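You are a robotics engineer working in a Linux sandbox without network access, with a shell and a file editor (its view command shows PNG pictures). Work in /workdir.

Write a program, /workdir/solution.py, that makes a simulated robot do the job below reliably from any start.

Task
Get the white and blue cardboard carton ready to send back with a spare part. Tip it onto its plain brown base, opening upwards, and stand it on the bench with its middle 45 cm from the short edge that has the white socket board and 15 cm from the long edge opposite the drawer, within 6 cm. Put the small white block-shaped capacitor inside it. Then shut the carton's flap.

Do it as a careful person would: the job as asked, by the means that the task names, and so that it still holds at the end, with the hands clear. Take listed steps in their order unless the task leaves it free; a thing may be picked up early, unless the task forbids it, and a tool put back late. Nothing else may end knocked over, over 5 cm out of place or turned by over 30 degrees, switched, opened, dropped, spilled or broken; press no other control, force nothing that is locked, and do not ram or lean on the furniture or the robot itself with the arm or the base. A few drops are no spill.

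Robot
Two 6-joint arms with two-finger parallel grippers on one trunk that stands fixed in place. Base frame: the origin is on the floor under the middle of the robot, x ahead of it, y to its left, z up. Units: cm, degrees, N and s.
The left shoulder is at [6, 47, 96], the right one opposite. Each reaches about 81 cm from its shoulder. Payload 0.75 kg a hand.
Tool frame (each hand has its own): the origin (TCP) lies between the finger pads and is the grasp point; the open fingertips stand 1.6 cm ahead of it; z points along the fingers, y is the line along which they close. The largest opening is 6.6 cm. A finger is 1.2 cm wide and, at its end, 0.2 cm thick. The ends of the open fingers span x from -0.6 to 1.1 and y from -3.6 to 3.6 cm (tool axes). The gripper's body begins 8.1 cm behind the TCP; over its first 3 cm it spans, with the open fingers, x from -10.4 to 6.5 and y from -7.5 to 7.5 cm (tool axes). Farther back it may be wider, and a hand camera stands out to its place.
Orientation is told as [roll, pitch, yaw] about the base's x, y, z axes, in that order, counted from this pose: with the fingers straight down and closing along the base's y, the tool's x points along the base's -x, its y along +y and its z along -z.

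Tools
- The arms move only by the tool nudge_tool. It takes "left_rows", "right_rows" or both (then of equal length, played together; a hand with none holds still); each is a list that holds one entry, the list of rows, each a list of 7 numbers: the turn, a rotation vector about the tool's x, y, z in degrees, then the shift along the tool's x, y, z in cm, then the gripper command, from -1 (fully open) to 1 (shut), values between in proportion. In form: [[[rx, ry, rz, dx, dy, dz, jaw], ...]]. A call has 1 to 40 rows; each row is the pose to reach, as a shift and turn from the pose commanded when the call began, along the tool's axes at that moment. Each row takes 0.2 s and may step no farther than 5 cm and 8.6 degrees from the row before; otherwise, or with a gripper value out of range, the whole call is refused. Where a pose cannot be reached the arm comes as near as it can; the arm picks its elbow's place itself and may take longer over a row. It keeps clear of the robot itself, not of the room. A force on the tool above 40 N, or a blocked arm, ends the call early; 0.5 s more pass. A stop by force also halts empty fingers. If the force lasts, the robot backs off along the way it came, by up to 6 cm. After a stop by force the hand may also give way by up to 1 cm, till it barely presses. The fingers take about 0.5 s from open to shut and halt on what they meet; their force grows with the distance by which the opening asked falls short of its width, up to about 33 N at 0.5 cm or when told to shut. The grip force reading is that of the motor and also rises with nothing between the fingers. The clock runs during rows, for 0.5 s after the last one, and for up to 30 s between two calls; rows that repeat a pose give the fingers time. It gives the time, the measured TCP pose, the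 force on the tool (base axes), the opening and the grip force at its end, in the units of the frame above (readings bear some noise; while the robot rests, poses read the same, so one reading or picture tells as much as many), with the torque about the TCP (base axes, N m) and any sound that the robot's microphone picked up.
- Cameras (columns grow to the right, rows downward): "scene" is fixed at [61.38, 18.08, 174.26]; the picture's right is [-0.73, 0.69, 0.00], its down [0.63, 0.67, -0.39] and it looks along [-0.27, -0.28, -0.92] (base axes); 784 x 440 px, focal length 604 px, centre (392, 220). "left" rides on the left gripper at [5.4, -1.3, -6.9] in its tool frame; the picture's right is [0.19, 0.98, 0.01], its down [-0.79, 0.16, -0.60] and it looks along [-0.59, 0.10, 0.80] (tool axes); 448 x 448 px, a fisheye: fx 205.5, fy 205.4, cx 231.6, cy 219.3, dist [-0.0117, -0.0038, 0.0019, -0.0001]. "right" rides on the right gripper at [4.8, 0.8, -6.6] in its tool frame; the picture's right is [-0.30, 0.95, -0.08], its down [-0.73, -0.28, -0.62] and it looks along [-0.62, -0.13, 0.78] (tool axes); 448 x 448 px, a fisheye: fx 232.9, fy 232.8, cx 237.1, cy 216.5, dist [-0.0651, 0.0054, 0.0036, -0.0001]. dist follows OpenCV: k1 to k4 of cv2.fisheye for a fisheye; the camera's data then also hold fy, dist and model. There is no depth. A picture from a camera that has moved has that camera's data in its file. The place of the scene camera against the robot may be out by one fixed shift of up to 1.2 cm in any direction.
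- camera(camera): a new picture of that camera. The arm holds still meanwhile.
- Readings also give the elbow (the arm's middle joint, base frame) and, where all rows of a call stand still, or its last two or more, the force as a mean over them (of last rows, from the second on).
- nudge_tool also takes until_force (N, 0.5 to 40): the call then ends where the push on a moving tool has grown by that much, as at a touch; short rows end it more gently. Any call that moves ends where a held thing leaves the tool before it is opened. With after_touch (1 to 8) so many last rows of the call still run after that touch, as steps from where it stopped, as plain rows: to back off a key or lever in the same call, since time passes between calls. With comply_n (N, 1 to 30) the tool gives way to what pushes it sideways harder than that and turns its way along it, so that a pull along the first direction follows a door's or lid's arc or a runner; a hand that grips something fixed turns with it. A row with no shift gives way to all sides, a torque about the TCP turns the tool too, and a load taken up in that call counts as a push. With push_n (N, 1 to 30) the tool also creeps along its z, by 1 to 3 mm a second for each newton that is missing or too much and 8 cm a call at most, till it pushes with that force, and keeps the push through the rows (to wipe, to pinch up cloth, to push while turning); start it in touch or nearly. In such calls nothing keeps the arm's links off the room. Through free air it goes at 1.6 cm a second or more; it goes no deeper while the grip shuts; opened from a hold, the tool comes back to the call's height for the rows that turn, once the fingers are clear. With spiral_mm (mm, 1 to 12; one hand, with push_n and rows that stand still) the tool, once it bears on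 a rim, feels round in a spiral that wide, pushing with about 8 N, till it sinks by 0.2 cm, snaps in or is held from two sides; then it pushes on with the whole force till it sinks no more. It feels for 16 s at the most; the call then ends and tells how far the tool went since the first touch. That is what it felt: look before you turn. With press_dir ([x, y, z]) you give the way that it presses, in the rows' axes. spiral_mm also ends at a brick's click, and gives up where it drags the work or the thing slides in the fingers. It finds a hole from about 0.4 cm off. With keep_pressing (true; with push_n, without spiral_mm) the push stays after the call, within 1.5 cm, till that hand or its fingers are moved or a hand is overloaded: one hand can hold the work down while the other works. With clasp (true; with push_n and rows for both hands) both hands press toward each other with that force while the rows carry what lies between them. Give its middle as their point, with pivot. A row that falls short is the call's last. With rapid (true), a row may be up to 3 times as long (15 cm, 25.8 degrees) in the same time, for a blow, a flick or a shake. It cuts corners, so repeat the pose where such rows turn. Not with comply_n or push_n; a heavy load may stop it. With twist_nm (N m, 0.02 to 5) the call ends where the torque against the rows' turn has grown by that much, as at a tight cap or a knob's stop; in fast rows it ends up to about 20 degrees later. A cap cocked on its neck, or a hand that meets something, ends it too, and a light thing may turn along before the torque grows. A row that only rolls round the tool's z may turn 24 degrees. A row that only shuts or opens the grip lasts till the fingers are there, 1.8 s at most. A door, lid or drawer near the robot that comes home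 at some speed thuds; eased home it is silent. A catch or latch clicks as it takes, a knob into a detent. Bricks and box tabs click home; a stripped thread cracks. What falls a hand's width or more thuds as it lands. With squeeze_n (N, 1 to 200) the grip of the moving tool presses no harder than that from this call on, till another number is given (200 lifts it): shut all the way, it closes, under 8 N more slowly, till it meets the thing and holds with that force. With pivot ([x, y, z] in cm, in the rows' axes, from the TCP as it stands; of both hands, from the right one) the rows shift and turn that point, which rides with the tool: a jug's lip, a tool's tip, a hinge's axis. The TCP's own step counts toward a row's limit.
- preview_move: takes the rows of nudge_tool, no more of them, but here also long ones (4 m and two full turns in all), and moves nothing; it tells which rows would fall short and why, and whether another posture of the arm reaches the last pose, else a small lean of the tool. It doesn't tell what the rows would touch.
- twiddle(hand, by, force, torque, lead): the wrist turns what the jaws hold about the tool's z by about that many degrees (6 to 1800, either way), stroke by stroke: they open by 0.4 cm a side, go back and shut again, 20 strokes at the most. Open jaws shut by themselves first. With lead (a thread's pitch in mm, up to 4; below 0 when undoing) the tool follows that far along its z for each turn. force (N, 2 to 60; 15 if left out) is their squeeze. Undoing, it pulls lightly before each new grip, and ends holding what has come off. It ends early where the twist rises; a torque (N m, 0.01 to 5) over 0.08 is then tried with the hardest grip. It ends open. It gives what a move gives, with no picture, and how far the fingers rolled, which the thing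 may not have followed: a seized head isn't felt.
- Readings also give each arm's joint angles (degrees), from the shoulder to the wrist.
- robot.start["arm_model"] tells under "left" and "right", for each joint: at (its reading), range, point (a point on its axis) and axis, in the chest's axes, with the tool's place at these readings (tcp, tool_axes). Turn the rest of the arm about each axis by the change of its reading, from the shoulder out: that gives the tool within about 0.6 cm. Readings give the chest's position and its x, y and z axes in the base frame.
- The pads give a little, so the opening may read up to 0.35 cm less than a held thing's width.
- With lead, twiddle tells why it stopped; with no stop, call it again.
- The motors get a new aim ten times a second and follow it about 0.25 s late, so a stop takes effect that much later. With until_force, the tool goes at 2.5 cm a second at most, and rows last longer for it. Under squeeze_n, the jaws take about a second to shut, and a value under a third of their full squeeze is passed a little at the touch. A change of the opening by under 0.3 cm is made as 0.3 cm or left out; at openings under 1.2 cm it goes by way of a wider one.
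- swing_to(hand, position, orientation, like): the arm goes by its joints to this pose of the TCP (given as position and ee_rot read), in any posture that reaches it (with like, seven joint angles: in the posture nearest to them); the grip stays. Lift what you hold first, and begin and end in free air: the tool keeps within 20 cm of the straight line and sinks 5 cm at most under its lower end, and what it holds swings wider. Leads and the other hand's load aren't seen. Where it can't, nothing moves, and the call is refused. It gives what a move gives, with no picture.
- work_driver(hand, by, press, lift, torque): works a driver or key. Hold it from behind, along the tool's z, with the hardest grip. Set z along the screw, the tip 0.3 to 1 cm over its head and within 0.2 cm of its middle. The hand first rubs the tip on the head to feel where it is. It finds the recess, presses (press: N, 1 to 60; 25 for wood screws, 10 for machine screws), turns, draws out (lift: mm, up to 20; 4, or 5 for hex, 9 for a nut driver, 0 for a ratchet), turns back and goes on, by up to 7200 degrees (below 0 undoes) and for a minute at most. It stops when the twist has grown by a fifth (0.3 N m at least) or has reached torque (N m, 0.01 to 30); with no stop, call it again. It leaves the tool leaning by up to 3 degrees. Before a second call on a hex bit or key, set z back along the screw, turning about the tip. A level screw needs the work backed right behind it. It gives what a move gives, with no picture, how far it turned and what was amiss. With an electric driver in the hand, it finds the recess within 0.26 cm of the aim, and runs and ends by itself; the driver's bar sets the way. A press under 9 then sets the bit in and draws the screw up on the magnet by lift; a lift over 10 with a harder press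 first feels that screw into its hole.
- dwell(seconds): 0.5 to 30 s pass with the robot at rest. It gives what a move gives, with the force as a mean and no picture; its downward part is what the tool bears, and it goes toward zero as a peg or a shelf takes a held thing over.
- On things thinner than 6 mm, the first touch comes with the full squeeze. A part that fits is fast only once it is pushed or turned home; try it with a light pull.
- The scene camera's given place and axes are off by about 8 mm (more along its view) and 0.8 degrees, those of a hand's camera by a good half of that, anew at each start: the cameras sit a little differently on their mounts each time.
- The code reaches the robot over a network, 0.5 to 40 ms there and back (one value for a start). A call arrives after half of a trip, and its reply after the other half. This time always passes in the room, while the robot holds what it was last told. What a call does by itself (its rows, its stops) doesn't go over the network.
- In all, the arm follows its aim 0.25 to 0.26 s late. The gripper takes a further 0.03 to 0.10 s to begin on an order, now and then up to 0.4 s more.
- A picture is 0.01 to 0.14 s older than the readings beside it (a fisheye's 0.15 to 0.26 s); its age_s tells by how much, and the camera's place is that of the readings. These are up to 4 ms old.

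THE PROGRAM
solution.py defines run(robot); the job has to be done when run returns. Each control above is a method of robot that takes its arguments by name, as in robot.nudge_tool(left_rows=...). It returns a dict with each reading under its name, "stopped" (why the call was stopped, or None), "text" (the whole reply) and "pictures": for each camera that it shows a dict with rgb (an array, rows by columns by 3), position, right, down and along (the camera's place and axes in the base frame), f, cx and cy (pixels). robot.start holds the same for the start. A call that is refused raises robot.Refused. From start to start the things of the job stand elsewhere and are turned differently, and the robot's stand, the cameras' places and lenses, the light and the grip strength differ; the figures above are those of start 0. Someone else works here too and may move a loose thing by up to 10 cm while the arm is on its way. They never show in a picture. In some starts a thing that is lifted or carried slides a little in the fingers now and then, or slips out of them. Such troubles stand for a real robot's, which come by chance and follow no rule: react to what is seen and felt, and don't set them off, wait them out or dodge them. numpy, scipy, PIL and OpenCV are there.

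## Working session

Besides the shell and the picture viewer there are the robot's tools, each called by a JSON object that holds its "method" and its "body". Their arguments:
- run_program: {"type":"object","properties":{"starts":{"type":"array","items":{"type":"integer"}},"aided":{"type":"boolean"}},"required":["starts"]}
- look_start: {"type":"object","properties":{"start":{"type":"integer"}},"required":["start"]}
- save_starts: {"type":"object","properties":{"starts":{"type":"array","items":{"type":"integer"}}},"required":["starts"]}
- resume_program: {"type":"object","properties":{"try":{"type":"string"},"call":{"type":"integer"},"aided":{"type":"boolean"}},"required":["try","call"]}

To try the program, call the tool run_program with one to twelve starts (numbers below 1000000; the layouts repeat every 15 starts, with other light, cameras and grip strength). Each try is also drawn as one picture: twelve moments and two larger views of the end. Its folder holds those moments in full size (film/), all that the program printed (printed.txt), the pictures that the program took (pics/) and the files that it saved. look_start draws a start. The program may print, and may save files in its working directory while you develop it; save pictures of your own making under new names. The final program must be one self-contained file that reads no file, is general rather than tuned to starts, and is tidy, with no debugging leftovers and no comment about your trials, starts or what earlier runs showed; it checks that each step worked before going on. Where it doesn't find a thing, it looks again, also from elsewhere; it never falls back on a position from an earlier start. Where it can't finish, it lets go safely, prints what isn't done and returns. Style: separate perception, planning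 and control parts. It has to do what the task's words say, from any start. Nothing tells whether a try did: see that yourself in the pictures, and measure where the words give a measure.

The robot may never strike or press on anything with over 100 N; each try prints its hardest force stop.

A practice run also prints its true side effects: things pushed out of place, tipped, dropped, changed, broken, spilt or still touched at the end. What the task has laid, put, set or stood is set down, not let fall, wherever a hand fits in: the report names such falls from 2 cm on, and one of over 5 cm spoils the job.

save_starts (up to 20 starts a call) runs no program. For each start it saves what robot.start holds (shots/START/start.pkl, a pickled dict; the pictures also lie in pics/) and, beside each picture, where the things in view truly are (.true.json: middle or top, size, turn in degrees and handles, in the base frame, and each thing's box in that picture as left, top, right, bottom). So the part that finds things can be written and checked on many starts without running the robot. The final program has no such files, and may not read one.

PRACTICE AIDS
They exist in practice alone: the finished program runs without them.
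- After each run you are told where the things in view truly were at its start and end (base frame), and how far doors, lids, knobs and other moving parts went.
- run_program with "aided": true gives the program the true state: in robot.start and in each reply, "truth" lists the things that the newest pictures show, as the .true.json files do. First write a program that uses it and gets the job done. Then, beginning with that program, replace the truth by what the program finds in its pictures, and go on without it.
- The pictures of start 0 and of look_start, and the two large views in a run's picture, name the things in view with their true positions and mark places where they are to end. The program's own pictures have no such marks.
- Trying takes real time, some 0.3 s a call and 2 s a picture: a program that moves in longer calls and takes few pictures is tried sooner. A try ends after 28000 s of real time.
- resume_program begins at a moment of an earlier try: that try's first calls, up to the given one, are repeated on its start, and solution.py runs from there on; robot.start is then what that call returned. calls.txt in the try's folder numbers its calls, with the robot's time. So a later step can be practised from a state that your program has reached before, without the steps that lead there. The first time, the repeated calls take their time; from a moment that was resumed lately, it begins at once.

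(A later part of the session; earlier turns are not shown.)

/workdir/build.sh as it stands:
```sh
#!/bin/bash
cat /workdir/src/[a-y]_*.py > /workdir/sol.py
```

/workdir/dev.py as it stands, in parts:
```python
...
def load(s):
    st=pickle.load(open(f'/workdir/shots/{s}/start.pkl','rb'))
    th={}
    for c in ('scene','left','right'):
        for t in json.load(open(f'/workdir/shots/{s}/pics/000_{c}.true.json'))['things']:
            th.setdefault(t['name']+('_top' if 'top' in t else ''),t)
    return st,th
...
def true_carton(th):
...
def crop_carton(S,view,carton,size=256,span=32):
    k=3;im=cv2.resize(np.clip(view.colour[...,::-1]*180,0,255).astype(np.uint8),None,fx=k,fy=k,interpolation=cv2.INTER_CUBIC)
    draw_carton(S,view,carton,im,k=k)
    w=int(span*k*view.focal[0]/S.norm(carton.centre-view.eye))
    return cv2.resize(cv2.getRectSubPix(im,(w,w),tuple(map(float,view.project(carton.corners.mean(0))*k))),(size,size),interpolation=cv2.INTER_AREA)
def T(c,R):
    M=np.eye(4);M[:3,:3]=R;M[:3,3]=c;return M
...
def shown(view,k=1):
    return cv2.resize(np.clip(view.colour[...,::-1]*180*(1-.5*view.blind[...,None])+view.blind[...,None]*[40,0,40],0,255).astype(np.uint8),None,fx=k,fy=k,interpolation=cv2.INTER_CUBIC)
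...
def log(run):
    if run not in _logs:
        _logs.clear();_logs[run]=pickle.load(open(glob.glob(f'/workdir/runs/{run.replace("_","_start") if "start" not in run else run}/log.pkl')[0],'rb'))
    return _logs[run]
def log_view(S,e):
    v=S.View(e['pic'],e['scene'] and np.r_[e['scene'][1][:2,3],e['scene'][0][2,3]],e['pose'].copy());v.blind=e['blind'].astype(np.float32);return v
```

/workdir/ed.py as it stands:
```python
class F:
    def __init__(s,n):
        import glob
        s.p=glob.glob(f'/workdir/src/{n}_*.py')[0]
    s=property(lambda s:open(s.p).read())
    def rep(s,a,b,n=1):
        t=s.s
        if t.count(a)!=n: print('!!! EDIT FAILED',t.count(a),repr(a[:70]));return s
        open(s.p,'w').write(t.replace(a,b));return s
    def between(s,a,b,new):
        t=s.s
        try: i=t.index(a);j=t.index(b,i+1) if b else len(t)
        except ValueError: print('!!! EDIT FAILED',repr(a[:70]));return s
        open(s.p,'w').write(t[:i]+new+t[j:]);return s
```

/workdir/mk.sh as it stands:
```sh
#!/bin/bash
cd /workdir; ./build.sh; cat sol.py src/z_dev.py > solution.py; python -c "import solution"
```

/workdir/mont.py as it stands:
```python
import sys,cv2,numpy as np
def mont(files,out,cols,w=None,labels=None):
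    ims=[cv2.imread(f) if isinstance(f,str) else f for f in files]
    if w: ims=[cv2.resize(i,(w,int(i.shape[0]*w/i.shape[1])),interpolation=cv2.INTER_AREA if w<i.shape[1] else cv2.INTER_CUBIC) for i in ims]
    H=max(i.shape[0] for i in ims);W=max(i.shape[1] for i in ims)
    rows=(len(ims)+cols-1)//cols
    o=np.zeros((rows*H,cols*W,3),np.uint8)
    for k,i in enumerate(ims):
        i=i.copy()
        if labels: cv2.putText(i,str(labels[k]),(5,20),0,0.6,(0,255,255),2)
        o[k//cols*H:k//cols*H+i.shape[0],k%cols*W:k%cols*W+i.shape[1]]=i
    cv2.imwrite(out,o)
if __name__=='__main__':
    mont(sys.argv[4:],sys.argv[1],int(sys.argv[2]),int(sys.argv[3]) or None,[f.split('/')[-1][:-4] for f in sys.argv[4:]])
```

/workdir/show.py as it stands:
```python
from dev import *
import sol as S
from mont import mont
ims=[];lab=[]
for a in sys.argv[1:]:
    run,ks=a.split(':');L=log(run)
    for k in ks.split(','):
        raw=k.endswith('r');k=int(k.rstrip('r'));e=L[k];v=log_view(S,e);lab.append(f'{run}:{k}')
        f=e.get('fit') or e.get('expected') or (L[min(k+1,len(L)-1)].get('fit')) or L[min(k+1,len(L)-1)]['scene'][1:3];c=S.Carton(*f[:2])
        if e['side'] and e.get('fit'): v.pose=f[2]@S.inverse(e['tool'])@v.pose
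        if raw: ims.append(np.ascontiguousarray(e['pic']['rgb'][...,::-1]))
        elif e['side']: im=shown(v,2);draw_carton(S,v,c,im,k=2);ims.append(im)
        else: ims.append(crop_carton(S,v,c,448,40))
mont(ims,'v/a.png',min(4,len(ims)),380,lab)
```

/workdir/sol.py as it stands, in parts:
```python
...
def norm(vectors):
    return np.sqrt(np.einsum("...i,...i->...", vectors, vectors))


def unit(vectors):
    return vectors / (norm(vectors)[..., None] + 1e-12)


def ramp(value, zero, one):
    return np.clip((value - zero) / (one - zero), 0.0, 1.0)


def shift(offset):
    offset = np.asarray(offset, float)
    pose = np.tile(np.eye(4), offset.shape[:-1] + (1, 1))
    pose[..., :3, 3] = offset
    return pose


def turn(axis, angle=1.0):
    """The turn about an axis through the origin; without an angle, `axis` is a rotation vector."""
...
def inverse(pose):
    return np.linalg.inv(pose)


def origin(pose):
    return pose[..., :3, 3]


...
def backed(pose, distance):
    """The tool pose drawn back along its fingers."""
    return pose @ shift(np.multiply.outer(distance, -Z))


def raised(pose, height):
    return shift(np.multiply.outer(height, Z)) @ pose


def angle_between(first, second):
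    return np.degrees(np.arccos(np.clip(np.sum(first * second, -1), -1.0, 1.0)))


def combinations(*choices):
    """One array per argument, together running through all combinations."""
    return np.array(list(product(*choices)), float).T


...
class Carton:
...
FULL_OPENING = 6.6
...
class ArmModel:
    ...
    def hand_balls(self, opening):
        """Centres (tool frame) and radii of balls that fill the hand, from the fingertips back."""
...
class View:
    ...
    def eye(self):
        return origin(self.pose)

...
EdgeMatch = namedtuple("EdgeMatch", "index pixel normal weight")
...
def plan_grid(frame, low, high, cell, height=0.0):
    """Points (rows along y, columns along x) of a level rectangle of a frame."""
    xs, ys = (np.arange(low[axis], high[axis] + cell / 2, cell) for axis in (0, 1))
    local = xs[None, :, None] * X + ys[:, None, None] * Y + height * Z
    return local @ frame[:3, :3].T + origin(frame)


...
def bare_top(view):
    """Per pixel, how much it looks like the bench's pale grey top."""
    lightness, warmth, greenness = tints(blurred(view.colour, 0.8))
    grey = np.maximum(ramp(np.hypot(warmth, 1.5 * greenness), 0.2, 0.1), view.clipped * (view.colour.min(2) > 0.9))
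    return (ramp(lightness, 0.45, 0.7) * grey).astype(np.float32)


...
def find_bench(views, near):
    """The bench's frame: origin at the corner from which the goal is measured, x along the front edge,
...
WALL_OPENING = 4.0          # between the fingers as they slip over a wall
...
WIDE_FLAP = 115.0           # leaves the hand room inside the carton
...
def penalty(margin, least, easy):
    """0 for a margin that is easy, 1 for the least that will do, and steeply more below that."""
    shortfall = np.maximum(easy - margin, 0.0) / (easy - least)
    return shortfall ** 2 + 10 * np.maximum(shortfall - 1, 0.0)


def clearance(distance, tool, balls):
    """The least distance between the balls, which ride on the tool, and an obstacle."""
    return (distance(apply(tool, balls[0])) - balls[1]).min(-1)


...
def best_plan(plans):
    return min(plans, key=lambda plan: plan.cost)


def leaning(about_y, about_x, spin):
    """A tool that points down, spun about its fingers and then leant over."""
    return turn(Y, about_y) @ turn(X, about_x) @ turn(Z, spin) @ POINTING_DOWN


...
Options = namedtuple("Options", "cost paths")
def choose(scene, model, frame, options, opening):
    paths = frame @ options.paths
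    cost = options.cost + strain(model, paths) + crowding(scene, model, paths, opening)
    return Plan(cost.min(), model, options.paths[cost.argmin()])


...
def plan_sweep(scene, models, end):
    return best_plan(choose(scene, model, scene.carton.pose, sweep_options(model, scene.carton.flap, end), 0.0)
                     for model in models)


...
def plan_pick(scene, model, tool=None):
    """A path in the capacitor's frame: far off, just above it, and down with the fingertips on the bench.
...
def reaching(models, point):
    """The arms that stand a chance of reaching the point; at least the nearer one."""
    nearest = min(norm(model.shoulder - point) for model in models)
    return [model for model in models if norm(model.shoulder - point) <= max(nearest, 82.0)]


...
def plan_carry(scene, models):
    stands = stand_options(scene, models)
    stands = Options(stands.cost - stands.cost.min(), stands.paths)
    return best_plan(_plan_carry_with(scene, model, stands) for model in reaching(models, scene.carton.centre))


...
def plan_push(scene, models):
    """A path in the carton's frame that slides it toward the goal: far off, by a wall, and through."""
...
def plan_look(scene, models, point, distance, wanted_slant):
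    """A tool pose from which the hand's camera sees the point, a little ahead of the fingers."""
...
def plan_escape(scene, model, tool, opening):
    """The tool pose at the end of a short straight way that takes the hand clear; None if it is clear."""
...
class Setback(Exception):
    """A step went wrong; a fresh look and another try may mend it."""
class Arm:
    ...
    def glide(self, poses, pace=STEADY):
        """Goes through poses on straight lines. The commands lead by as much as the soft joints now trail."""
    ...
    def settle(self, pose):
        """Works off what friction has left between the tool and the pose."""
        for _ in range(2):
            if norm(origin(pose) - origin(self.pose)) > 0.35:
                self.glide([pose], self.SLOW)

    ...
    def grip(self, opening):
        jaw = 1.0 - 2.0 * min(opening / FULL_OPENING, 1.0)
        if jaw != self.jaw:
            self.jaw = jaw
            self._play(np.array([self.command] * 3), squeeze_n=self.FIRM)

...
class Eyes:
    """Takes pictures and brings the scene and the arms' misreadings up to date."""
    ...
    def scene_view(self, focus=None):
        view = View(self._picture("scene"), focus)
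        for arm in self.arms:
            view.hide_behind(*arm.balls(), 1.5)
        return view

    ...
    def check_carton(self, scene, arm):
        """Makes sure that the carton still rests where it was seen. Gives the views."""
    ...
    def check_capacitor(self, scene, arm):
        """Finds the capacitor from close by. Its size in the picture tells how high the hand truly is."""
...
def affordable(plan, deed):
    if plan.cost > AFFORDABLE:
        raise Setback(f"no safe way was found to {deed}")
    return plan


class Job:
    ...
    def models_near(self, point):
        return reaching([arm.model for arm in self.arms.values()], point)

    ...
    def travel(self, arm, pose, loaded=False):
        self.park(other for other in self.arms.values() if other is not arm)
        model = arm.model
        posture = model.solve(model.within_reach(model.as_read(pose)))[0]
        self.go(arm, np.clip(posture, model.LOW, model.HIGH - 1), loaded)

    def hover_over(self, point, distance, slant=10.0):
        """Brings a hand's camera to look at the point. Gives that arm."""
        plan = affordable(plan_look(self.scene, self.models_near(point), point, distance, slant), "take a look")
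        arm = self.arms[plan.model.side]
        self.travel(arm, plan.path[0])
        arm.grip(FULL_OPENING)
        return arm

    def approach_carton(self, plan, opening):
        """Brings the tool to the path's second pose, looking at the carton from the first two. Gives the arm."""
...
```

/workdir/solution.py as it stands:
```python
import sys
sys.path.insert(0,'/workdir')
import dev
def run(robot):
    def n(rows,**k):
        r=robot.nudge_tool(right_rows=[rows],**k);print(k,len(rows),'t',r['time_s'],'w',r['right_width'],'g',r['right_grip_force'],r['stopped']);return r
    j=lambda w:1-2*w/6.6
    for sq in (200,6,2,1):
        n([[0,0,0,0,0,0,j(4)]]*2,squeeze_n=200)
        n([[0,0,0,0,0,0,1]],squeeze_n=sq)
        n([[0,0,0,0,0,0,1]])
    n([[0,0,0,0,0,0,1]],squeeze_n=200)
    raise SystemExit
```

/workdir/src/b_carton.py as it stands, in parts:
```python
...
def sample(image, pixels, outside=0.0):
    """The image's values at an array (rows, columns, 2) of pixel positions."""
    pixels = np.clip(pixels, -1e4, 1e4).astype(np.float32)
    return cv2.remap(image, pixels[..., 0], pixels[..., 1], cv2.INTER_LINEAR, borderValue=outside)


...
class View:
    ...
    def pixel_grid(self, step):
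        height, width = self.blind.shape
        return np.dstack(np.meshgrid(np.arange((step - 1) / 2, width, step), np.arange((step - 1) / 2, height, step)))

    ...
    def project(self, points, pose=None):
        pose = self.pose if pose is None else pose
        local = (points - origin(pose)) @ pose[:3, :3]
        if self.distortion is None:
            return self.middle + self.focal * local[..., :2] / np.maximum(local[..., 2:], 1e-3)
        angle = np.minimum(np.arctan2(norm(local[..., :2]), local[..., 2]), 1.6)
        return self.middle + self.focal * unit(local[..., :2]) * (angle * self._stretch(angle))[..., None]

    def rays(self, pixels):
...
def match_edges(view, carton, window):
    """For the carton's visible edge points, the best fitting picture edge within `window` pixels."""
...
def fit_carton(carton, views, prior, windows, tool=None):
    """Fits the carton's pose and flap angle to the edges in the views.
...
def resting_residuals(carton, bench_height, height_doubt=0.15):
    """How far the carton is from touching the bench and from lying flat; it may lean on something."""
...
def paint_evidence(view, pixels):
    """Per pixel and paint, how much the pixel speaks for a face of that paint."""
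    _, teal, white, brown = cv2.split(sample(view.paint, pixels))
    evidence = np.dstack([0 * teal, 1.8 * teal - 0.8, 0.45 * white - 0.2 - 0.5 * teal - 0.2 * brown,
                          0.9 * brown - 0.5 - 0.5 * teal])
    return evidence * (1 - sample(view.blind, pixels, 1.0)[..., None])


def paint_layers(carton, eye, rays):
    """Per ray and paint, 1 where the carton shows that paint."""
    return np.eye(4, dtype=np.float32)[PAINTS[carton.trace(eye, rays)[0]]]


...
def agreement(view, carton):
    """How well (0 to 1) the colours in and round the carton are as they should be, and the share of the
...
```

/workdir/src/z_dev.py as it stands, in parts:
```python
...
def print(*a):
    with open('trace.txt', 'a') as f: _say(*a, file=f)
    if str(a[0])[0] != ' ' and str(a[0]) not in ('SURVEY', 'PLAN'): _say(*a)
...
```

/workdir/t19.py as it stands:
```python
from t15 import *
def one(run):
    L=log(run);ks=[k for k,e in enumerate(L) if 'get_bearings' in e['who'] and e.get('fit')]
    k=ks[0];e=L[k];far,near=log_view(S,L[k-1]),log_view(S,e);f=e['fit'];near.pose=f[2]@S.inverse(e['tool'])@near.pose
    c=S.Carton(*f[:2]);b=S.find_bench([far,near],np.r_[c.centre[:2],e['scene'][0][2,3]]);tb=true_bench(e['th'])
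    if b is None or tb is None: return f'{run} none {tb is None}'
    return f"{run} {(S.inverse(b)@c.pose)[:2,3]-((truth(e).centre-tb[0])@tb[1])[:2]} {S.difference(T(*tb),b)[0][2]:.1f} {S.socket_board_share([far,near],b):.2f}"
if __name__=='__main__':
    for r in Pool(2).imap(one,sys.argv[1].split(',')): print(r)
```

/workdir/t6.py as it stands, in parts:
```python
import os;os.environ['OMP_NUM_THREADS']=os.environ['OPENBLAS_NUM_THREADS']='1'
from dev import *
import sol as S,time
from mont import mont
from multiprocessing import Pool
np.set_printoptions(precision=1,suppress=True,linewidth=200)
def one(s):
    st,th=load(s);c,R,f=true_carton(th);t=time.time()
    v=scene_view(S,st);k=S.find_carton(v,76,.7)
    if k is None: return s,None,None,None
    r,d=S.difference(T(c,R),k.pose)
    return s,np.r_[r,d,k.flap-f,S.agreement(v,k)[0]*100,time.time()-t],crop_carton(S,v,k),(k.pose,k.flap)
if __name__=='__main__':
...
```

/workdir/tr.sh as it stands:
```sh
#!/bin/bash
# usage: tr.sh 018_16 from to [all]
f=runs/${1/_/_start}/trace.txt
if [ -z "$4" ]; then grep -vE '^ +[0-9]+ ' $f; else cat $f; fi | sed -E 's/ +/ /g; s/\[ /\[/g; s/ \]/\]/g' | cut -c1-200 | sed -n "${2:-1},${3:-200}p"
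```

View /workdir/v/b.png

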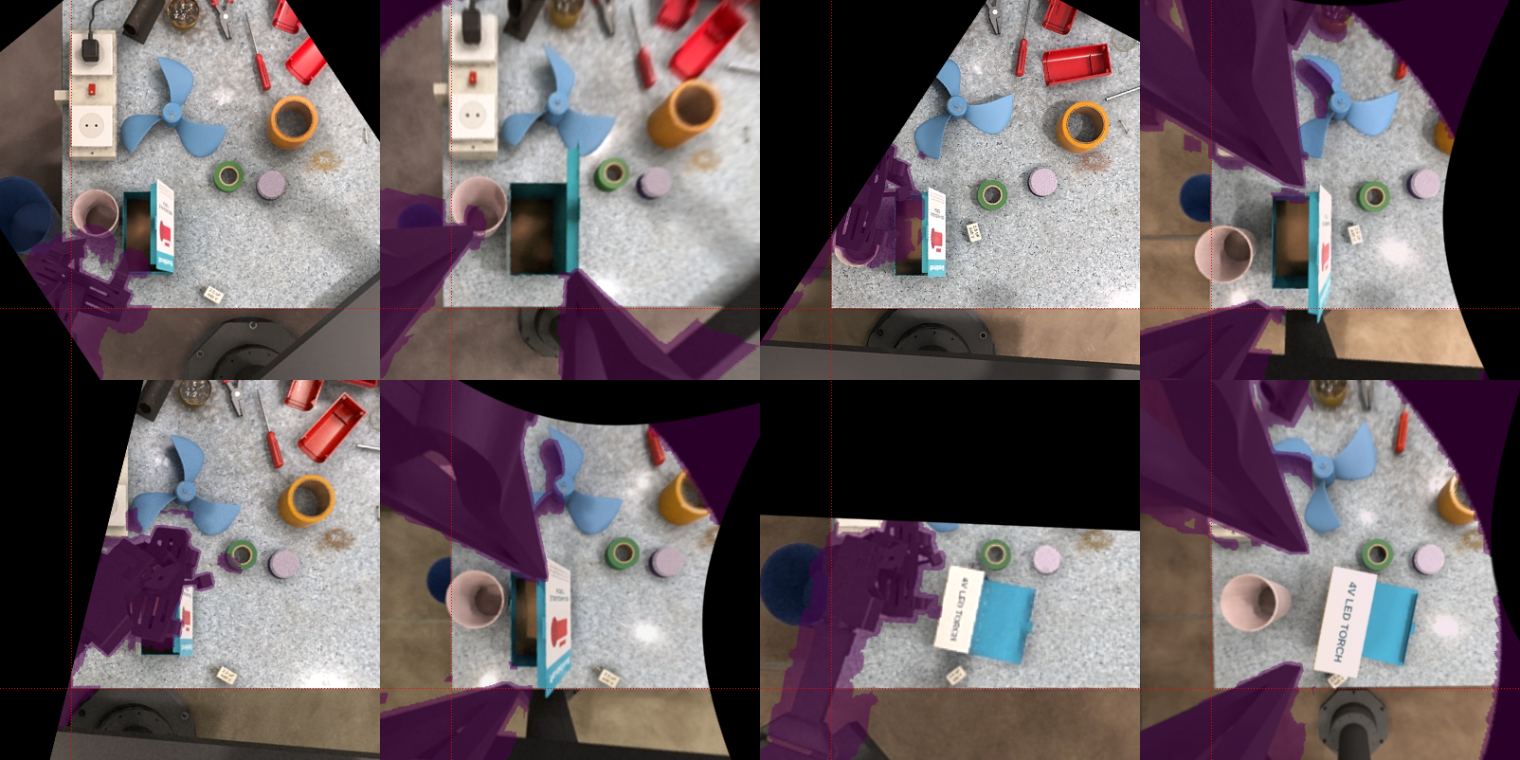

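```bash
cd /workdir && cat > e1.py <<'EOF'
from ed import F
F('c').rep("for window in (1.5, 0.8):","for window in (3.0, 1.5, 0.8):")
F('b').rep(" * (0.97 if 3 < carton.tilt < 45 else 1.0)","")
F('e').between("def plan_look(","def plan_escape(",'''def plan_look(scene, models, point, distance, wanted_slant, shunned):
    """A tool pose from which the hand's camera sees the point, a little ahead of the fingers,
    and from another side than from the shunned places."""
    heading, slant, spin = combinations(range(0, 360, 20), (5, 15, 25, 35, 45), range(0, 360, 20))
    cameras = backed(shift(point) @ turn(Z, heading) @ leaning(slant, 0.0, spin), distance) @ turn(X, -15.0)
    outlook = ((slant - wanted_slant) / 20) ** 2
    for place in shunned:
        outlook += 3 * ramp(angle_between(unit(origin(cameras) - point), unit(place - point)), 30.0, 10.0)
    plans = []
    for model in models:
        tools = cameras @ inverse(model.camera_mount)
        cost = outlook + penalty(clearance(scene.distance, tools, model.hand_balls(FULL_OPENING)), 2.0, 5.0)
        plans.append(choose(scene, model, np.eye(4), Options(cost, tools[:, None]), FULL_OPENING))
    return best_plan(plans)


''')
g=F('g')
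g.between("    def hover_over(","    def approach_carton(",'''    def hover_over(self, point, distance, slant=10.0, arm=None):
        """Brings a hand's camera to look at the point; that of a given arm looks from a new side. Gives the arm."""
        models = [arm.model] if arm else self.models_near(point)
        shunned = [origin(arm.pose @ arm.model.camera_mount)] if arm else []
        plan = affordable(plan_look(self.scene, models, point, distance, slant, shunned), "take a look")
        arm = self.arms[plan.model.side]
        self.travel(arm, plan.path[0])
        arm.grip(FULL_OPENING)
        return arm

''')
g.rep("self.hover_over(scene.carton.centre, 25.0, slant=45.0))","self.hover_over(scene.carton.centre, 25.0, 45.0, arm))")
g.rep('''        """Finds the capacitor from close by. Its size in the picture tells how high the hand truly is."""''',
'''        """Whether a close look finds the capacitor in its place. Its size there tells how high the hand truly is."""''')
g.rep('''            scene.ruled_out += (below,)
            raise Setback("the capacitor is not where it was seen")
''','''            return False
''').rep('''raised(arm.pose, -error))
''','''raised(arm.pose, -error))
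        return True
''')
g.rep("        self.eyes.check_capacitor(scene, arm)\n","        self.confirm_capacitor(arm)\n",2)
g.rep('''    @staticmethod
    def expect_load(arm):''','''    def confirm_capacitor(self, arm):
        """Makes sure that the capacitor lies under the hand. Glare can hide it, so a look from aside may follow."""
        scene, here = self.scene, arm.pose
        if self.eyes.check_capacitor(scene, arm):
            return
        if not self.eyes.check_capacitor(scene, self.hover_over(origin(scene.capacitor), 20.0, 20.0, arm)):
            scene.ruled_out += (origin(scene.capacitor),)
            raise Setback("the capacitor is not where it was seen")
        self.travel(arm, backed(here, 5.0))

    @staticmethod
    def expect_load(arm):''')
g.rep('''        _, above, down = scene.capacitor @ affordable(plan_pick(scene, arm.model, arm.pose), "take the capacitor").path
''','''        pick = affordable(plan_pick(scene, arm.model, arm.pose), "take the capacitor")
        _, above, down = scene.capacitor @ pick.path
        arm.grip(pick.opening)
''')
g.rep("        if found and (match < 0.8 or agreement(view, found)[0] > match + 0.03):","        if found and agreement(view, found)[0] > max(match + 0.03, 0.8):")
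EOF
python e1.py; ./mk.sh; python t19.py 016_9,016_14,018_0,018_91,019_16,019_67,019_70,019_19,019_25,019_65 2>&1 | tail; python t15.py 016_9,016_14,018_0,018_91,019_16,019_67,019_70,019_19,019_25,019_65 2>&1 | cut -c1-150| grep -v '^$'
```

```text
016_9 [-1.   0.3] 0.5 0.11
016_14 [-1.4  0.4] 0.9 0.28
018_0 [-1.  -0.2] 0.6 0.18
018_91 [-1.2  0.2] -0.1 0.14
019_16 [-0.6  0.5] 0.0 0.03
019_67 [-0.9 -0. ] -0.0 0.00
019_70 [-0.5  0.4] -0.8 0.00
019_19 [-0.9  0.4] 0.0 0.09
019_25 [-3.   0.1] 1.2 0.41
019_65 [-0.7  0.6] -0.6 0.38
016_9 n 26 lowest [96.6 94. ]
 15 True [100  67 100  21] [0.1 0.2 1. ] 0.5 flap 79/79 ['check_hold', 'w']
 29 False [69 58 26 66 69 58] [-5.8  6.7  0. ] 2.0 flap 116/114 ['check_carton', 'w']
 38 True [97 28 98 24] [0.3 0.2 0. ] 1.0 flap 63/114 ['check_hold', 'w']
016_14 n 17 lowest [97.2 95.8]
018_0 n 16 lowest [97.7 96.7]
018_91 n 15 lowest [96.6 88.6]
 13 True [99 59 99 33] [0.5 1.2 1.2] 0.7 flap 102/99 ['check_hold', 'w']
019_16 n 18 lowest [93.9 96.2]
 2 True [100  99 100 100] [0. 0. 0.] 0.8 flap 92/84 ['check_carton', 'w']
 10 False [100  63  98  46] [ 0.1 -0.5  0.1] 3.7 flap 76/85 ['check_carton', 'w']
 21 True [ 94  67 100  26] [-0.3 -0.4  0.9] 2.0 flap 90/91 ['check_hold', 'w']
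 23 True [ 96  72 100  26] [-0.2  0.1  0.7] 4.1 flap 88/91 ['check_hold', 'w']
019_67 n 18 lowest [96.3 97. ]
 8 False [38 78 95 71 38 77] [ 6.3  0.6 -0. ] 3.8 flap 67/68 ['check_carton', 'w']
019_70 n 17 lowest [92.5 94.3]
 2 True [92 46 96 87] [0. 0. 0.] 7.9 flap 71/63 ['check_carton', 'w']
 6 True [ 97 100  94  89] [ 0.3 -0.1 -0. ] 8.7 flap 71/63 ['check_carton', 'w']
 8 True [98 77 99 57] [ 0.2 -0.  -0. ] 8.2 flap 71/63 ['check_carton', 'w']
 10 True [97 73 99 39] [ 0.3 -0.  -0. ] 8.8 flap 71/63 ['check_carton', 'w']
 12 True [ 96  72 100  22] [ 0.2  0.1 -0.2] 5.0 flap 69/64 ['check_hold', 'w']
019_19 n 15 lowest [93.8 95.4]
 13 True [ 94  68 100  40] [0.2 0.2 0. ] 3.9 flap 67/70 ['check_hold', 'w']
 15 True [ 94  64 100  39] [0.2 0.1 0. ] 4.1 flap 67/70 ['check_hold', 'w']
019_25 n 18 lowest [96.1 98.4]
019_65 n 25 lowest [97.9 99.7]
```

```bash
cd /workdir && cat > t21.py <<'EOF'
from t15 import *
from mont import mont
K=pickle.load(open('v/cartons.pkl','rb'));ims=[]
for s in (70,38,97):
    st,th=load(s);c,R,f=true_carton(th);v=scene_view(S,st);k=S.Carton(*K[s]);ims.append(crop_carton(S,v,k,380,26))
    pose=T(k.centre,R);k2,_=S.fit_carton(S.Carton(pose,f),[v],lambda c,_:S.resting_residuals(c,76,.7),(8,6,5,4,3,2,2));ims.append(crop_carton(S,v,k2,380,26))
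    for x in (k,k2):
        px=v.pixel_grid(1);print(s,'%.1f'%x.tilt,x.centre,S.agreement(v,x),(S.paint_evidence(v,px)*S.paint_layers(x,v.eye,v.rays(px))).sum()/3.6,4*S.match_edges(v,x,2.).weight.sum())
L=log('019_25');e=L[2];far=log_view(S,L[1]);near=log_view(S,e);f=e['fit'];near.pose=f[2]@S.inverse(e['tool'])@near.pose
b=S.find_bench([far,near],np.r_[f[0][:2,3],e['scene'][0][2,3]]);g=S.plan_grid(b,(-10,-5),(10,65),.1)
ims.append(np.hstack([S.sample(shown(v),v.project(g))[::-1] for v in (far,near)]));ims.append(np.hstack([np.dstack([S.sample(S.bare_top(v),v.project(g))[::-1]*255]*3).astype(np.uint8) for v in (far,near)]))
mont(ims,'v/b.png',4,380,['']*len(ims))
EOF
python t21.py
```

```text
70 8.5 [40.6  7.1 79.6] (np.float64(0.9772285016354076), np.float64(0.6284722222222222)) 383.17987 250.3060655680804
70 0.2 [40.6  7.6 79.7] (np.float64(0.9859841560024375), np.float64(0.6284722222222222)) 353.35312 196.01147584172165
38 7.7 [ 33.1 -31.2  80. ] (np.float64(0.9337370328088549), np.float64(1.0)) 444.06314 446.7230942428534
38 0.2 [ 33.2 -31.8  79.6] (np.float64(0.9824541255136156), np.float64(1.0)) 488.7821 321.1307764075032
97 5.1 [ 38.  -31.9  79.7] (np.float64(0.9630199729689143), np.float64(0.99375)) 314.30478 514.2651758381071
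97 5.2 [ 38.  -31.9  79.7] (np.float64(0.9617188966034903), np.float64(0.9968354430379747)) 313.48273 499.97473872577007
```

View /workdir/v/b.png

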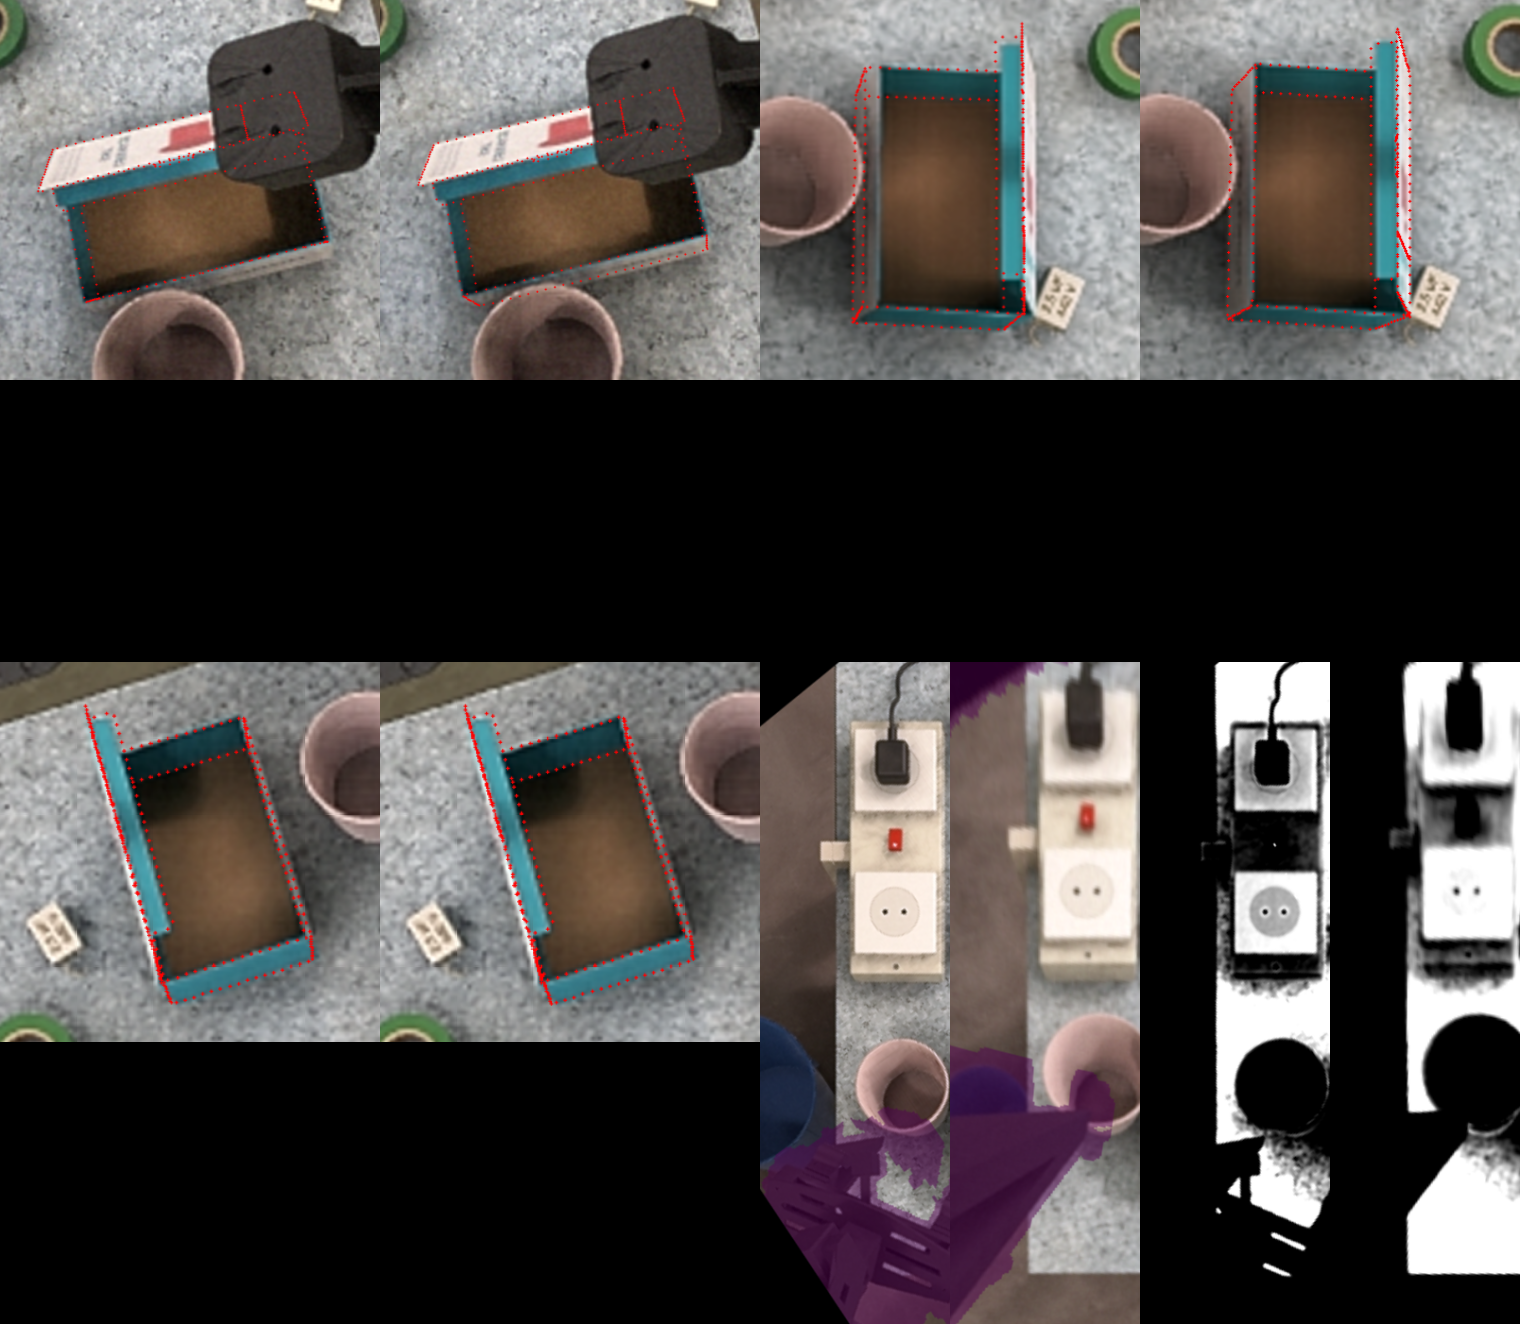

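```bash
cd /workdir && cat > e1.py <<'EOF'
from ed import F
F('c').rep("""axis=1)[:, 10:-10]
""","""axis=1)[:, 10:-10]
            step *= 1 - np.maximum.accumulate(top, axis=1)[:, 3:-17]        # only the outermost step counts
""")
F('b').rep("""    return EdgeMatch(index, pixel + offset[:, None] * normal, normal, score[rows, best] * distinct)
""","""    found = pixel + offset[:, None] * normal
    sharers = np.exp(-(norm(found[:, None] - found) / (2.0 * view.coarseness)) ** 2).sum(1)
    return EdgeMatch(index, found, normal, score[rows, best] * distinct / sharers)
""").rep("return weight * score, weight, carton","return weight * score * (0.93 if 3 < carton.tilt < 45 else 1.0), weight, carton")
EOF
python e1.py; ./mk.sh; python t19.py 016_9,016_14,018_0,018_91,019_16,019_67,019_70,019_19,019_25,019_65 2>&1 | tail; python t6.py; python t15.py 016_9,016_14,018_0,018_91,019_16,019_67,019_70,019_19,019_25,019_65 2>&1 | cut -c1-150| grep -v '^$'
```

```text
016_9 [-1.   0.3] 0.5 0.12
016_14 [-1.4  0.4] 0.9 0.28
018_0 [-1.  -0.2] 0.6 0.18
018_91 [-1.2  0.2] -0.1 0.14
019_16 [-0.6  0.5] 0.0 0.03
019_67 [-0.9 -0. ] 0.0 0.00
019_70 [-0.5  0.4] -0.8 0.00
019_19 [-0.9  0.4] 0.0 0.09
019_25 [-1.   0.2] 1.2 0.37
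019_65 [-0.7  0.6] -0.6 0.38
none []
med [ 0.1 -0.1  0.   0.1  0.2  0.5  0.4 99.8  2.9] mad [0.6 0.6 0.5 1.2 0.9 0.6 1.4 0.3 0.1] [96.1 96.2 96.5 97.6 97.9 98.  98.2 98.3]
36 [ 0.2 -0.2  0.   0.1  1.8 -0.2 15.8 99.4  2.9]
99 [ -0.8  -2.3  -0.2   2.2  -2.6   0.2 -11.2 100.    2.7]
63 [ 0.4  0.5 -0.5 -0.8 -0.1  0.6 -9.6 99.8  3. ]
50 [-0.6 -3.2  0.3 -0.6 -0.1  0.   2.4 99.6  3. ]
24 [ -0.4  -2.4   0.2   0.6  -0.3  -0.    0.2 100.    2.9]
72 [ 0.8 -0.1  0.7  1.  -0.2  0.6 -7.  99.9  2.8]
74 [  0.1   0.    0.2   1.1  -1.7  -0.1  -6.  100.    2.8]
39 [-0.7 -0.2 -0.3  1.3 -2.2  0.8 -5.9 99.9  2.8]
016_9 n 26 lowest [96.5 94. ]
 15 True [100  67 100  20] [0.1 0.2 0.9] 0.5 flap 79/79 ['check_hold', 'w']
 29 False [69 59 19 63 68 58] [-5.9  6.7  0.1] 2.0 flap 116/114 ['check_carton', 'w']
 38 True [97 28 98 24] [0.3 0.2 0. ] 1.1 flap 63/114 ['check_hold', 'w']
016_14 n 17 lowest [96.7 96.6]
018_0 n 16 lowest [97.1 96.7]
018_91 n 15 lowest [96.6 88.1]
 13 True [99 59 99 33] [0.4 1.1 1.2] 0.7 flap 102/99 ['check_hold', 'w']
019_16 n 18 lowest [93.8 95.1]
 2 True [100  99 100 100] [0. 0. 0.] 0.4 flap 91/84 ['check_carton', 'w']
 10 True [100  58  98  54] [ 0.5 -2.   0. ] 2.1 flap 59/85 ['check_carton', 'w']
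 21 True [ 94  66 100  25] [-0.2 -0.3  1. ] 3.1 flap 90/91 ['check_hold', 'w']
 23 True [ 94  68 100  28] [-0.1  0.6  0.8] 2.8 flap 94/91 ['check_hold', 'w']
019_67 n 18 lowest [96.1 95.4]
 8 False [37 77 93 74 38 77] [ 6.3  0.6 -0. ] 3.8 flap 67/68 ['check_carton', 'w']
019_70 n 17 lowest [93.7 94. ]
 2 True [96 44 95 88] [0. 0. 0.] 8.5 flap 72/63 ['check_carton', 'w']
 6 True [ 97 100  94  88] [ 0. -0.  0.] 8.9 flap 72/63 ['check_carton', 'w']
 8 True [98 78 99 58] [ 0.  0. -0.] 7.6 flap 70/63 ['check_carton', 'w']
 10 True [96 73 99 38] [ 0.  0. -0.] 8.4 flap 71/63 ['check_carton', 'w']
 12 True [ 96  72 100  22] [-0.   0.1 -0.2] 4.9 flap 69/64 ['check_hold', 'w']
019_19 n 15 lowest [94.3 95.7]
 13 True [ 95  69 100  39] [ 0.1  0.2 -0. ] 3.6 flap 68/70 ['check_hold', 'w']
 15 True [ 94  65 100  39] [ 0.1  0.1 -0. ] 3.8 flap 67/70 ['check_hold', 'w']
019_25 n 18 lowest [96.2 95.9]
019_65 n 25 lowest [98.1 99.7]
```

```bash
cd /workdir && ./tr.sh 019_16 1 60 a | grep -B8 -A4 'refit 10' | cut -c1-170; python show.py 019_16:7,8,9,10,7r,8r,9r,10r
```

```text
PLAN carry the carton left 0.9 z [0. -0.5 -0.9]
 14 approach_carton.grip l 3 t 31.2 [19. 47.1 119.] F [6. -3. 10.] w 4.0 
 15 go.swing l 22 t 36.3 [52.7 47.1 86.1] F [-16. 7. 8.] w 4.0 
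 refit 6 [100. 95. 99. 83.] [49.6 66. 82.] tilt 89.5 flap 84.3 | true low 76.5 tilt 90.1 flap 83.5 err [0.1 -1.2 0.2][0.3 3.2 0.5] mis [4.5 -2.5 -4.5] [0.8 1.6 1.3]
 18 approach_carton.glide l 10 t 39.3 [50.2 56. 85.5] F [17. -5. -11.] w 4.0 
 refit 8 [100. 81. 98. 58.] [49.6 66. 82.] tilt 89.5 flap 82.6 | true low 76.5 tilt 90.1 flap 83.5 err [0.4 -1.5 -0.1][0.3 3.2 0.5] mis [4.3 -2.6 -5.3] [1. 1.7 1.4]
 21 settle.glide l 3 t 40.9 [50.1 56.4 85.5] F [5. -2. -1.] w 4.0 
 22 stand_carton.glide l 9 t 43.2 [47.7 61.3 85.5] F [16. -3. -11.] w 4.0 
 refit 10 [99. 63. 98. 46.] [49.2 67.5 82.2] tilt 86.6 flap 76.6 | true low 76.5 tilt 90.0 flap 85.0 err [-1.9 -3.2 0.4][0.5 2.6 0.7] mis [1.8 -4.2 -4.5] [1.4 1.4 1.8]
Setback: the carton is not where it was seen.
 25 go.glide l 9 t 46.0 [48.3 57.4 89.7] F [-2. 2. -8.] w 4.0 
 26 go.swing l 21 t 51.0 [18.9 47.2 118.9] F [6. 2. 8.] w 4.0 
 cap 11 1.38 True [40. 57.4 77.7] [0. 0. 1.] err [0.7 0.1 -0.3] yaw 2 tilt 0
```

View /workdir/v/a.png

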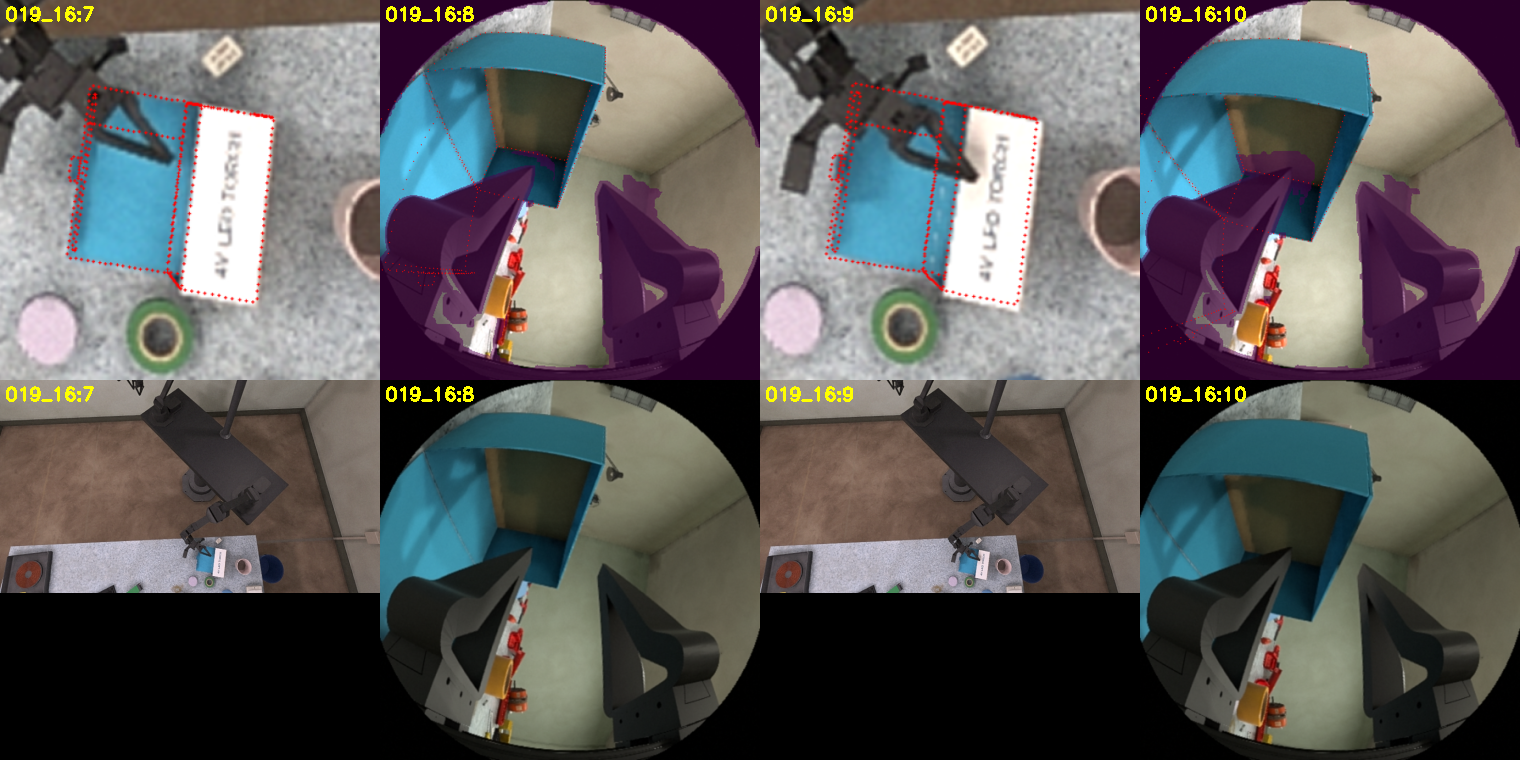

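```bash
cd /workdir && cat > e1.py <<'EOF'
from ed import F
g=F('g')
g.between("    def approach_carton(","    # ---- Looking ----",'''    def approach_carton(self, planner, deed, opening):
        """Plans a path and brings the tool to its second pose, looking at the carton from the first two.
        Gives the arm and the plan."""
        scene = self.scene
        for _ in range(2):
            plan, planned_flap = affordable(planner(), deed), scene.carton.flap
            arm = self.arms[plan.model.side]
            arm.grip(opening)
            self.travel(arm, scene.carton.pose @ plan.path[0])
            self.eyes.check_carton(scene, arm)
            if abs(scene.carton.flap - planned_flap) < 4.0:
                break
        arm.glide(scene.carton.pose @ plan.path[:2])
        self.eyes.check_carton(scene, arm)
        arm.settle(scene.carton.pose @ plan.path[1])
        return arm, plan

''')
g.rep('''        plan = affordable(plan_carry(scene, [arm.model for arm in self.arms.values()]), "carry the carton")
        arm, hold = self.approach_carton(plan, WALL_OPENING), plan.hold
''','''        arm, plan = self.approach_carton(lambda: plan_carry(scene, self.models), "carry the carton", WALL_OPENING)
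        hold = plan.hold
''').rep('''        plan = affordable(plan_push(scene, self.models_near(scene.focus)), "slide the carton to its place")
        arm = self.approach_carton(plan, 0.0)
''','''        arm, plan = self.approach_carton(lambda: plan_push(scene, self.models), "slide the carton to its place", 0.0)
''').rep('''        plan = affordable(plan_sweep(scene, self.models_near(scene.focus), WIDE_FLAP), "open the flap wider")
        arm = self.approach_carton(plan, 0.0)
''','''        arm, plan = self.approach_carton(lambda: plan_sweep(scene, self.models, WIDE_FLAP), "open the flap wider", 0.0)
''').rep('''        plan = affordable(plan_sweep(scene, self.models_near(scene.focus), 0.0), "shut the flap")
        arm = self.approach_carton(plan, 0.0)
''','''        arm, plan = self.approach_carton(lambda: plan_sweep(scene, self.models, 0.0), "shut the flap", 0.0)
''').rep("plan_sweep(scene, self.models_near(scene.focus), WIDE_FLAP).cost","plan_sweep(scene, self.models, WIDE_FLAP).cost").rep('''    def models_near(self, point):
        return reaching([arm.model for arm in self.arms.values()], point)

''','').rep("self.models_near(point)","reaching(self.models, point)").rep("self.models_near(scene.focus)","reaching(self.models, scene.focus)").rep('''        self.eyes = Eyes(''','''        self.models = [arm.model for arm in self.arms.values()]
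        self.eyes = Eyes(''')
F('e').rep('''end), 0.0)
                     for model in models)''','''end), 0.0)
                     for model in reaching(models, scene.focus))''')
EOF
python e1.py; ./mk.sh
```

```text
(no output)
```

{"method": "run_program", "body": {"starts": [19,25,65,70], "aided": true}}

```text
start 19: the program ran to its end; ended at 448 s after 178 calls; force stops 0; side effects: none; picture: runs/021_start19/film.png
truly, at the start (base frame, cm): torch carton middle [41.4, 4.6, 78.5], turned 91.0 degrees; bench back strip top [40.0, -44.0, 75.1], turned 91.0 degrees; fan capacitor middle [31.8, -1.5, 76.0], turned 108.0 degrees; torch carton top [41.4, 4.6, 75.3], turned 91.0 degrees; carton flap middle [41.4, 1.6, 87.1], turned to 68.6 degrees (shut 0.0, open 150.0); plastic cup middle [45.1, 14.5, 79.6], turned 89.0 degrees
truly, at the end (base frame, cm): torch carton middle [40.1, -22.2, 78.5], turned 76.0 degrees; bench back strip top [40.0, -44.0, 75.1], turned 91.0 degrees; torch carton top [40.1, -22.2, 75.3], turned 76.0 degrees; carton flap middle [37.9, -30.5, 86.2], turned to 131.8 degrees (shut 0.0, open 150.0)
truly, parts that move: carton flap turns from 0 (shut) to 150 (open) degrees: 68.6 at the start, 68.6 to 131.8 on the way, 131.8 at the end; iron mains switch turns from -12 (shut) to 12 (open) degrees: -12 at the start, -12 to -12 on the way, -12 at the end
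Setback: the capacitor was not found.
Setback: the capacitor was not found.
Setback: no safe way was found to take the capacitor.
Setback: the capacitor was not found.
Setback: no safe way was found to take the capacitor.
Setback: no safe way was found to take the capacitor.
Setback: the capacitor was not found.
Setback: the capacitor was not found.
Setback: the capacitor was not found.
Not done: the capacitor is not in the carton; the flap is not shut.
real 550

start 25: the program ran to its end; ended at 214 s after 119 calls; force stops 0; side effects: none; picture: runs/021_start25/film.png
truly, at the start (base frame, cm): torch carton middle [54.0, -1.7, 78.7], turned 50.0 degrees; bench back strip top [20.9, -37.2, 75.3], turned 50.0 degrees; fan capacitor middle [36.7, -3.8, 76.2], turned -160.0 degrees; torch carton top [54.0, -1.7, 75.4], turned 50.0 degrees; carton flap middle [51.9, -4.2, 87.4], turned to 72.1 degrees (shut 0.0, open 150.0)
truly, at the end (base frame, cm): torch carton middle [33.0, -20.7, 78.7], turned 51.0 degrees; bench back strip top [20.9, -37.2, 75.3], turned 50.0 degrees; fan capacitor middle [31.3, -22.3, 76.3], turned 51.0 degrees; carton flap middle [33.3, -20.4, 82.1], turned to -0.0 degrees (shut 0.0, open 150.0); green battery middle [25.9, -60.7, 76.8], turned 38.0 degrees
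truly, parts that move: carton flap turns from 0 (shut) to 150 (open) degrees: 72.1 at the start, -0 to 130.8 on the way, -0 at the end; iron mains switch turns from -12 (shut) to 12 (open) degrees: -12 at the start, -12 to -12 on the way, -12 at the end
The carton stands packed and shut at its place.
real 222

start 65: the program ran to its end; ended at 259 s after 140 calls; force stops 0; side effects: none; picture: runs/021_start65/film.png
truly, at the start (base frame, cm): torch carton middle [52.9, -4.4, 81.2], turned 135.0 degrees; bench back strip top [80.5, -36.0, 75.5], turned 134.0 degrees; fan capacitor middle [45.8, -15.4, 76.4], turned -31.0 degrees; torch carton top [50.7, -2.2, 80.4], turned 135.0 degrees; carton flap middle [59.9, -11.4, 78.6], turned to 89.7 degrees (shut 0.0, open 150.0); plastic cup middle [46.3, 9.3, 80.0], turned 143.0 degrees
truly, at the end (base frame, cm): torch carton middle [64.1, -20.8, 78.9], turned 134.0 degrees; bench back strip top [80.5, -36.0, 75.5], turned 134.0 degrees; fan capacitor middle [64.9, -23.1, 76.6], turned 134.0 degrees; torch carton top [64.1, -20.8, 75.7], turned 134.0 degrees; carton flap middle [63.8, -20.5, 82.4], turned to -0.0 degrees (shut 0.0, open 150.0)
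truly, parts that move: carton flap turns from 0 (shut) to 150 (open) degrees: 89.7 at the start, -0 to 111.5 on the way, -0 at the end; iron mains switch turns from -12 (shut) to 12 (open) degrees: -12 at the start, -12 to -12 on the way, -12 at the end
The carton stands packed and shut at its place.
real 257

start 70: the program ran to its end; ended at 211 s after 121 calls; force stops 0; side effects: none; picture: runs/021_start70/film.png
truly, at the start (base frame, cm): torch carton middle [41.9, 7.2, 79.2], turned 95.0 degrees; bench back strip top [43.6, -41.4, 75.8], turned 95.0 degrees; fan capacitor middle [31.2, -6.6, 76.7], turned -115.0 degrees; torch carton top [41.9, 7.2, 75.9], turned 95.0 degrees; carton flap middle [42.2, 4.7, 87.6], turned to 63.4 degrees (shut 0.0, open 150.0); plastic cup middle [44.4, 17.5, 80.3], turned 139.0 degrees
truly, at the end (base frame, cm): torch carton middle [43.0, -20.9, 79.2], turned 35.0 degrees; bench back strip top [43.6, -41.4, 75.8], turned 95.0 degrees; fan capacitor middle [42.0, -20.0, 76.8], turned -145.0 degrees; carton flap middle [43.3, -20.6, 82.7], turned to -0.0 degrees (shut 0.0, open 150.0)
truly, parts that move: carton flap turns from 0 (shut) to 150 (open) degrees: 63.4 at the start, -0 to 119.4 on the way, -0 at the end; iron mains switch turns from -12 (shut) to 12 (open) degrees: -12 at the start, -12 to -12 on the way, -12 at the end
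The carton stands packed and shut at its place.
real 216
```

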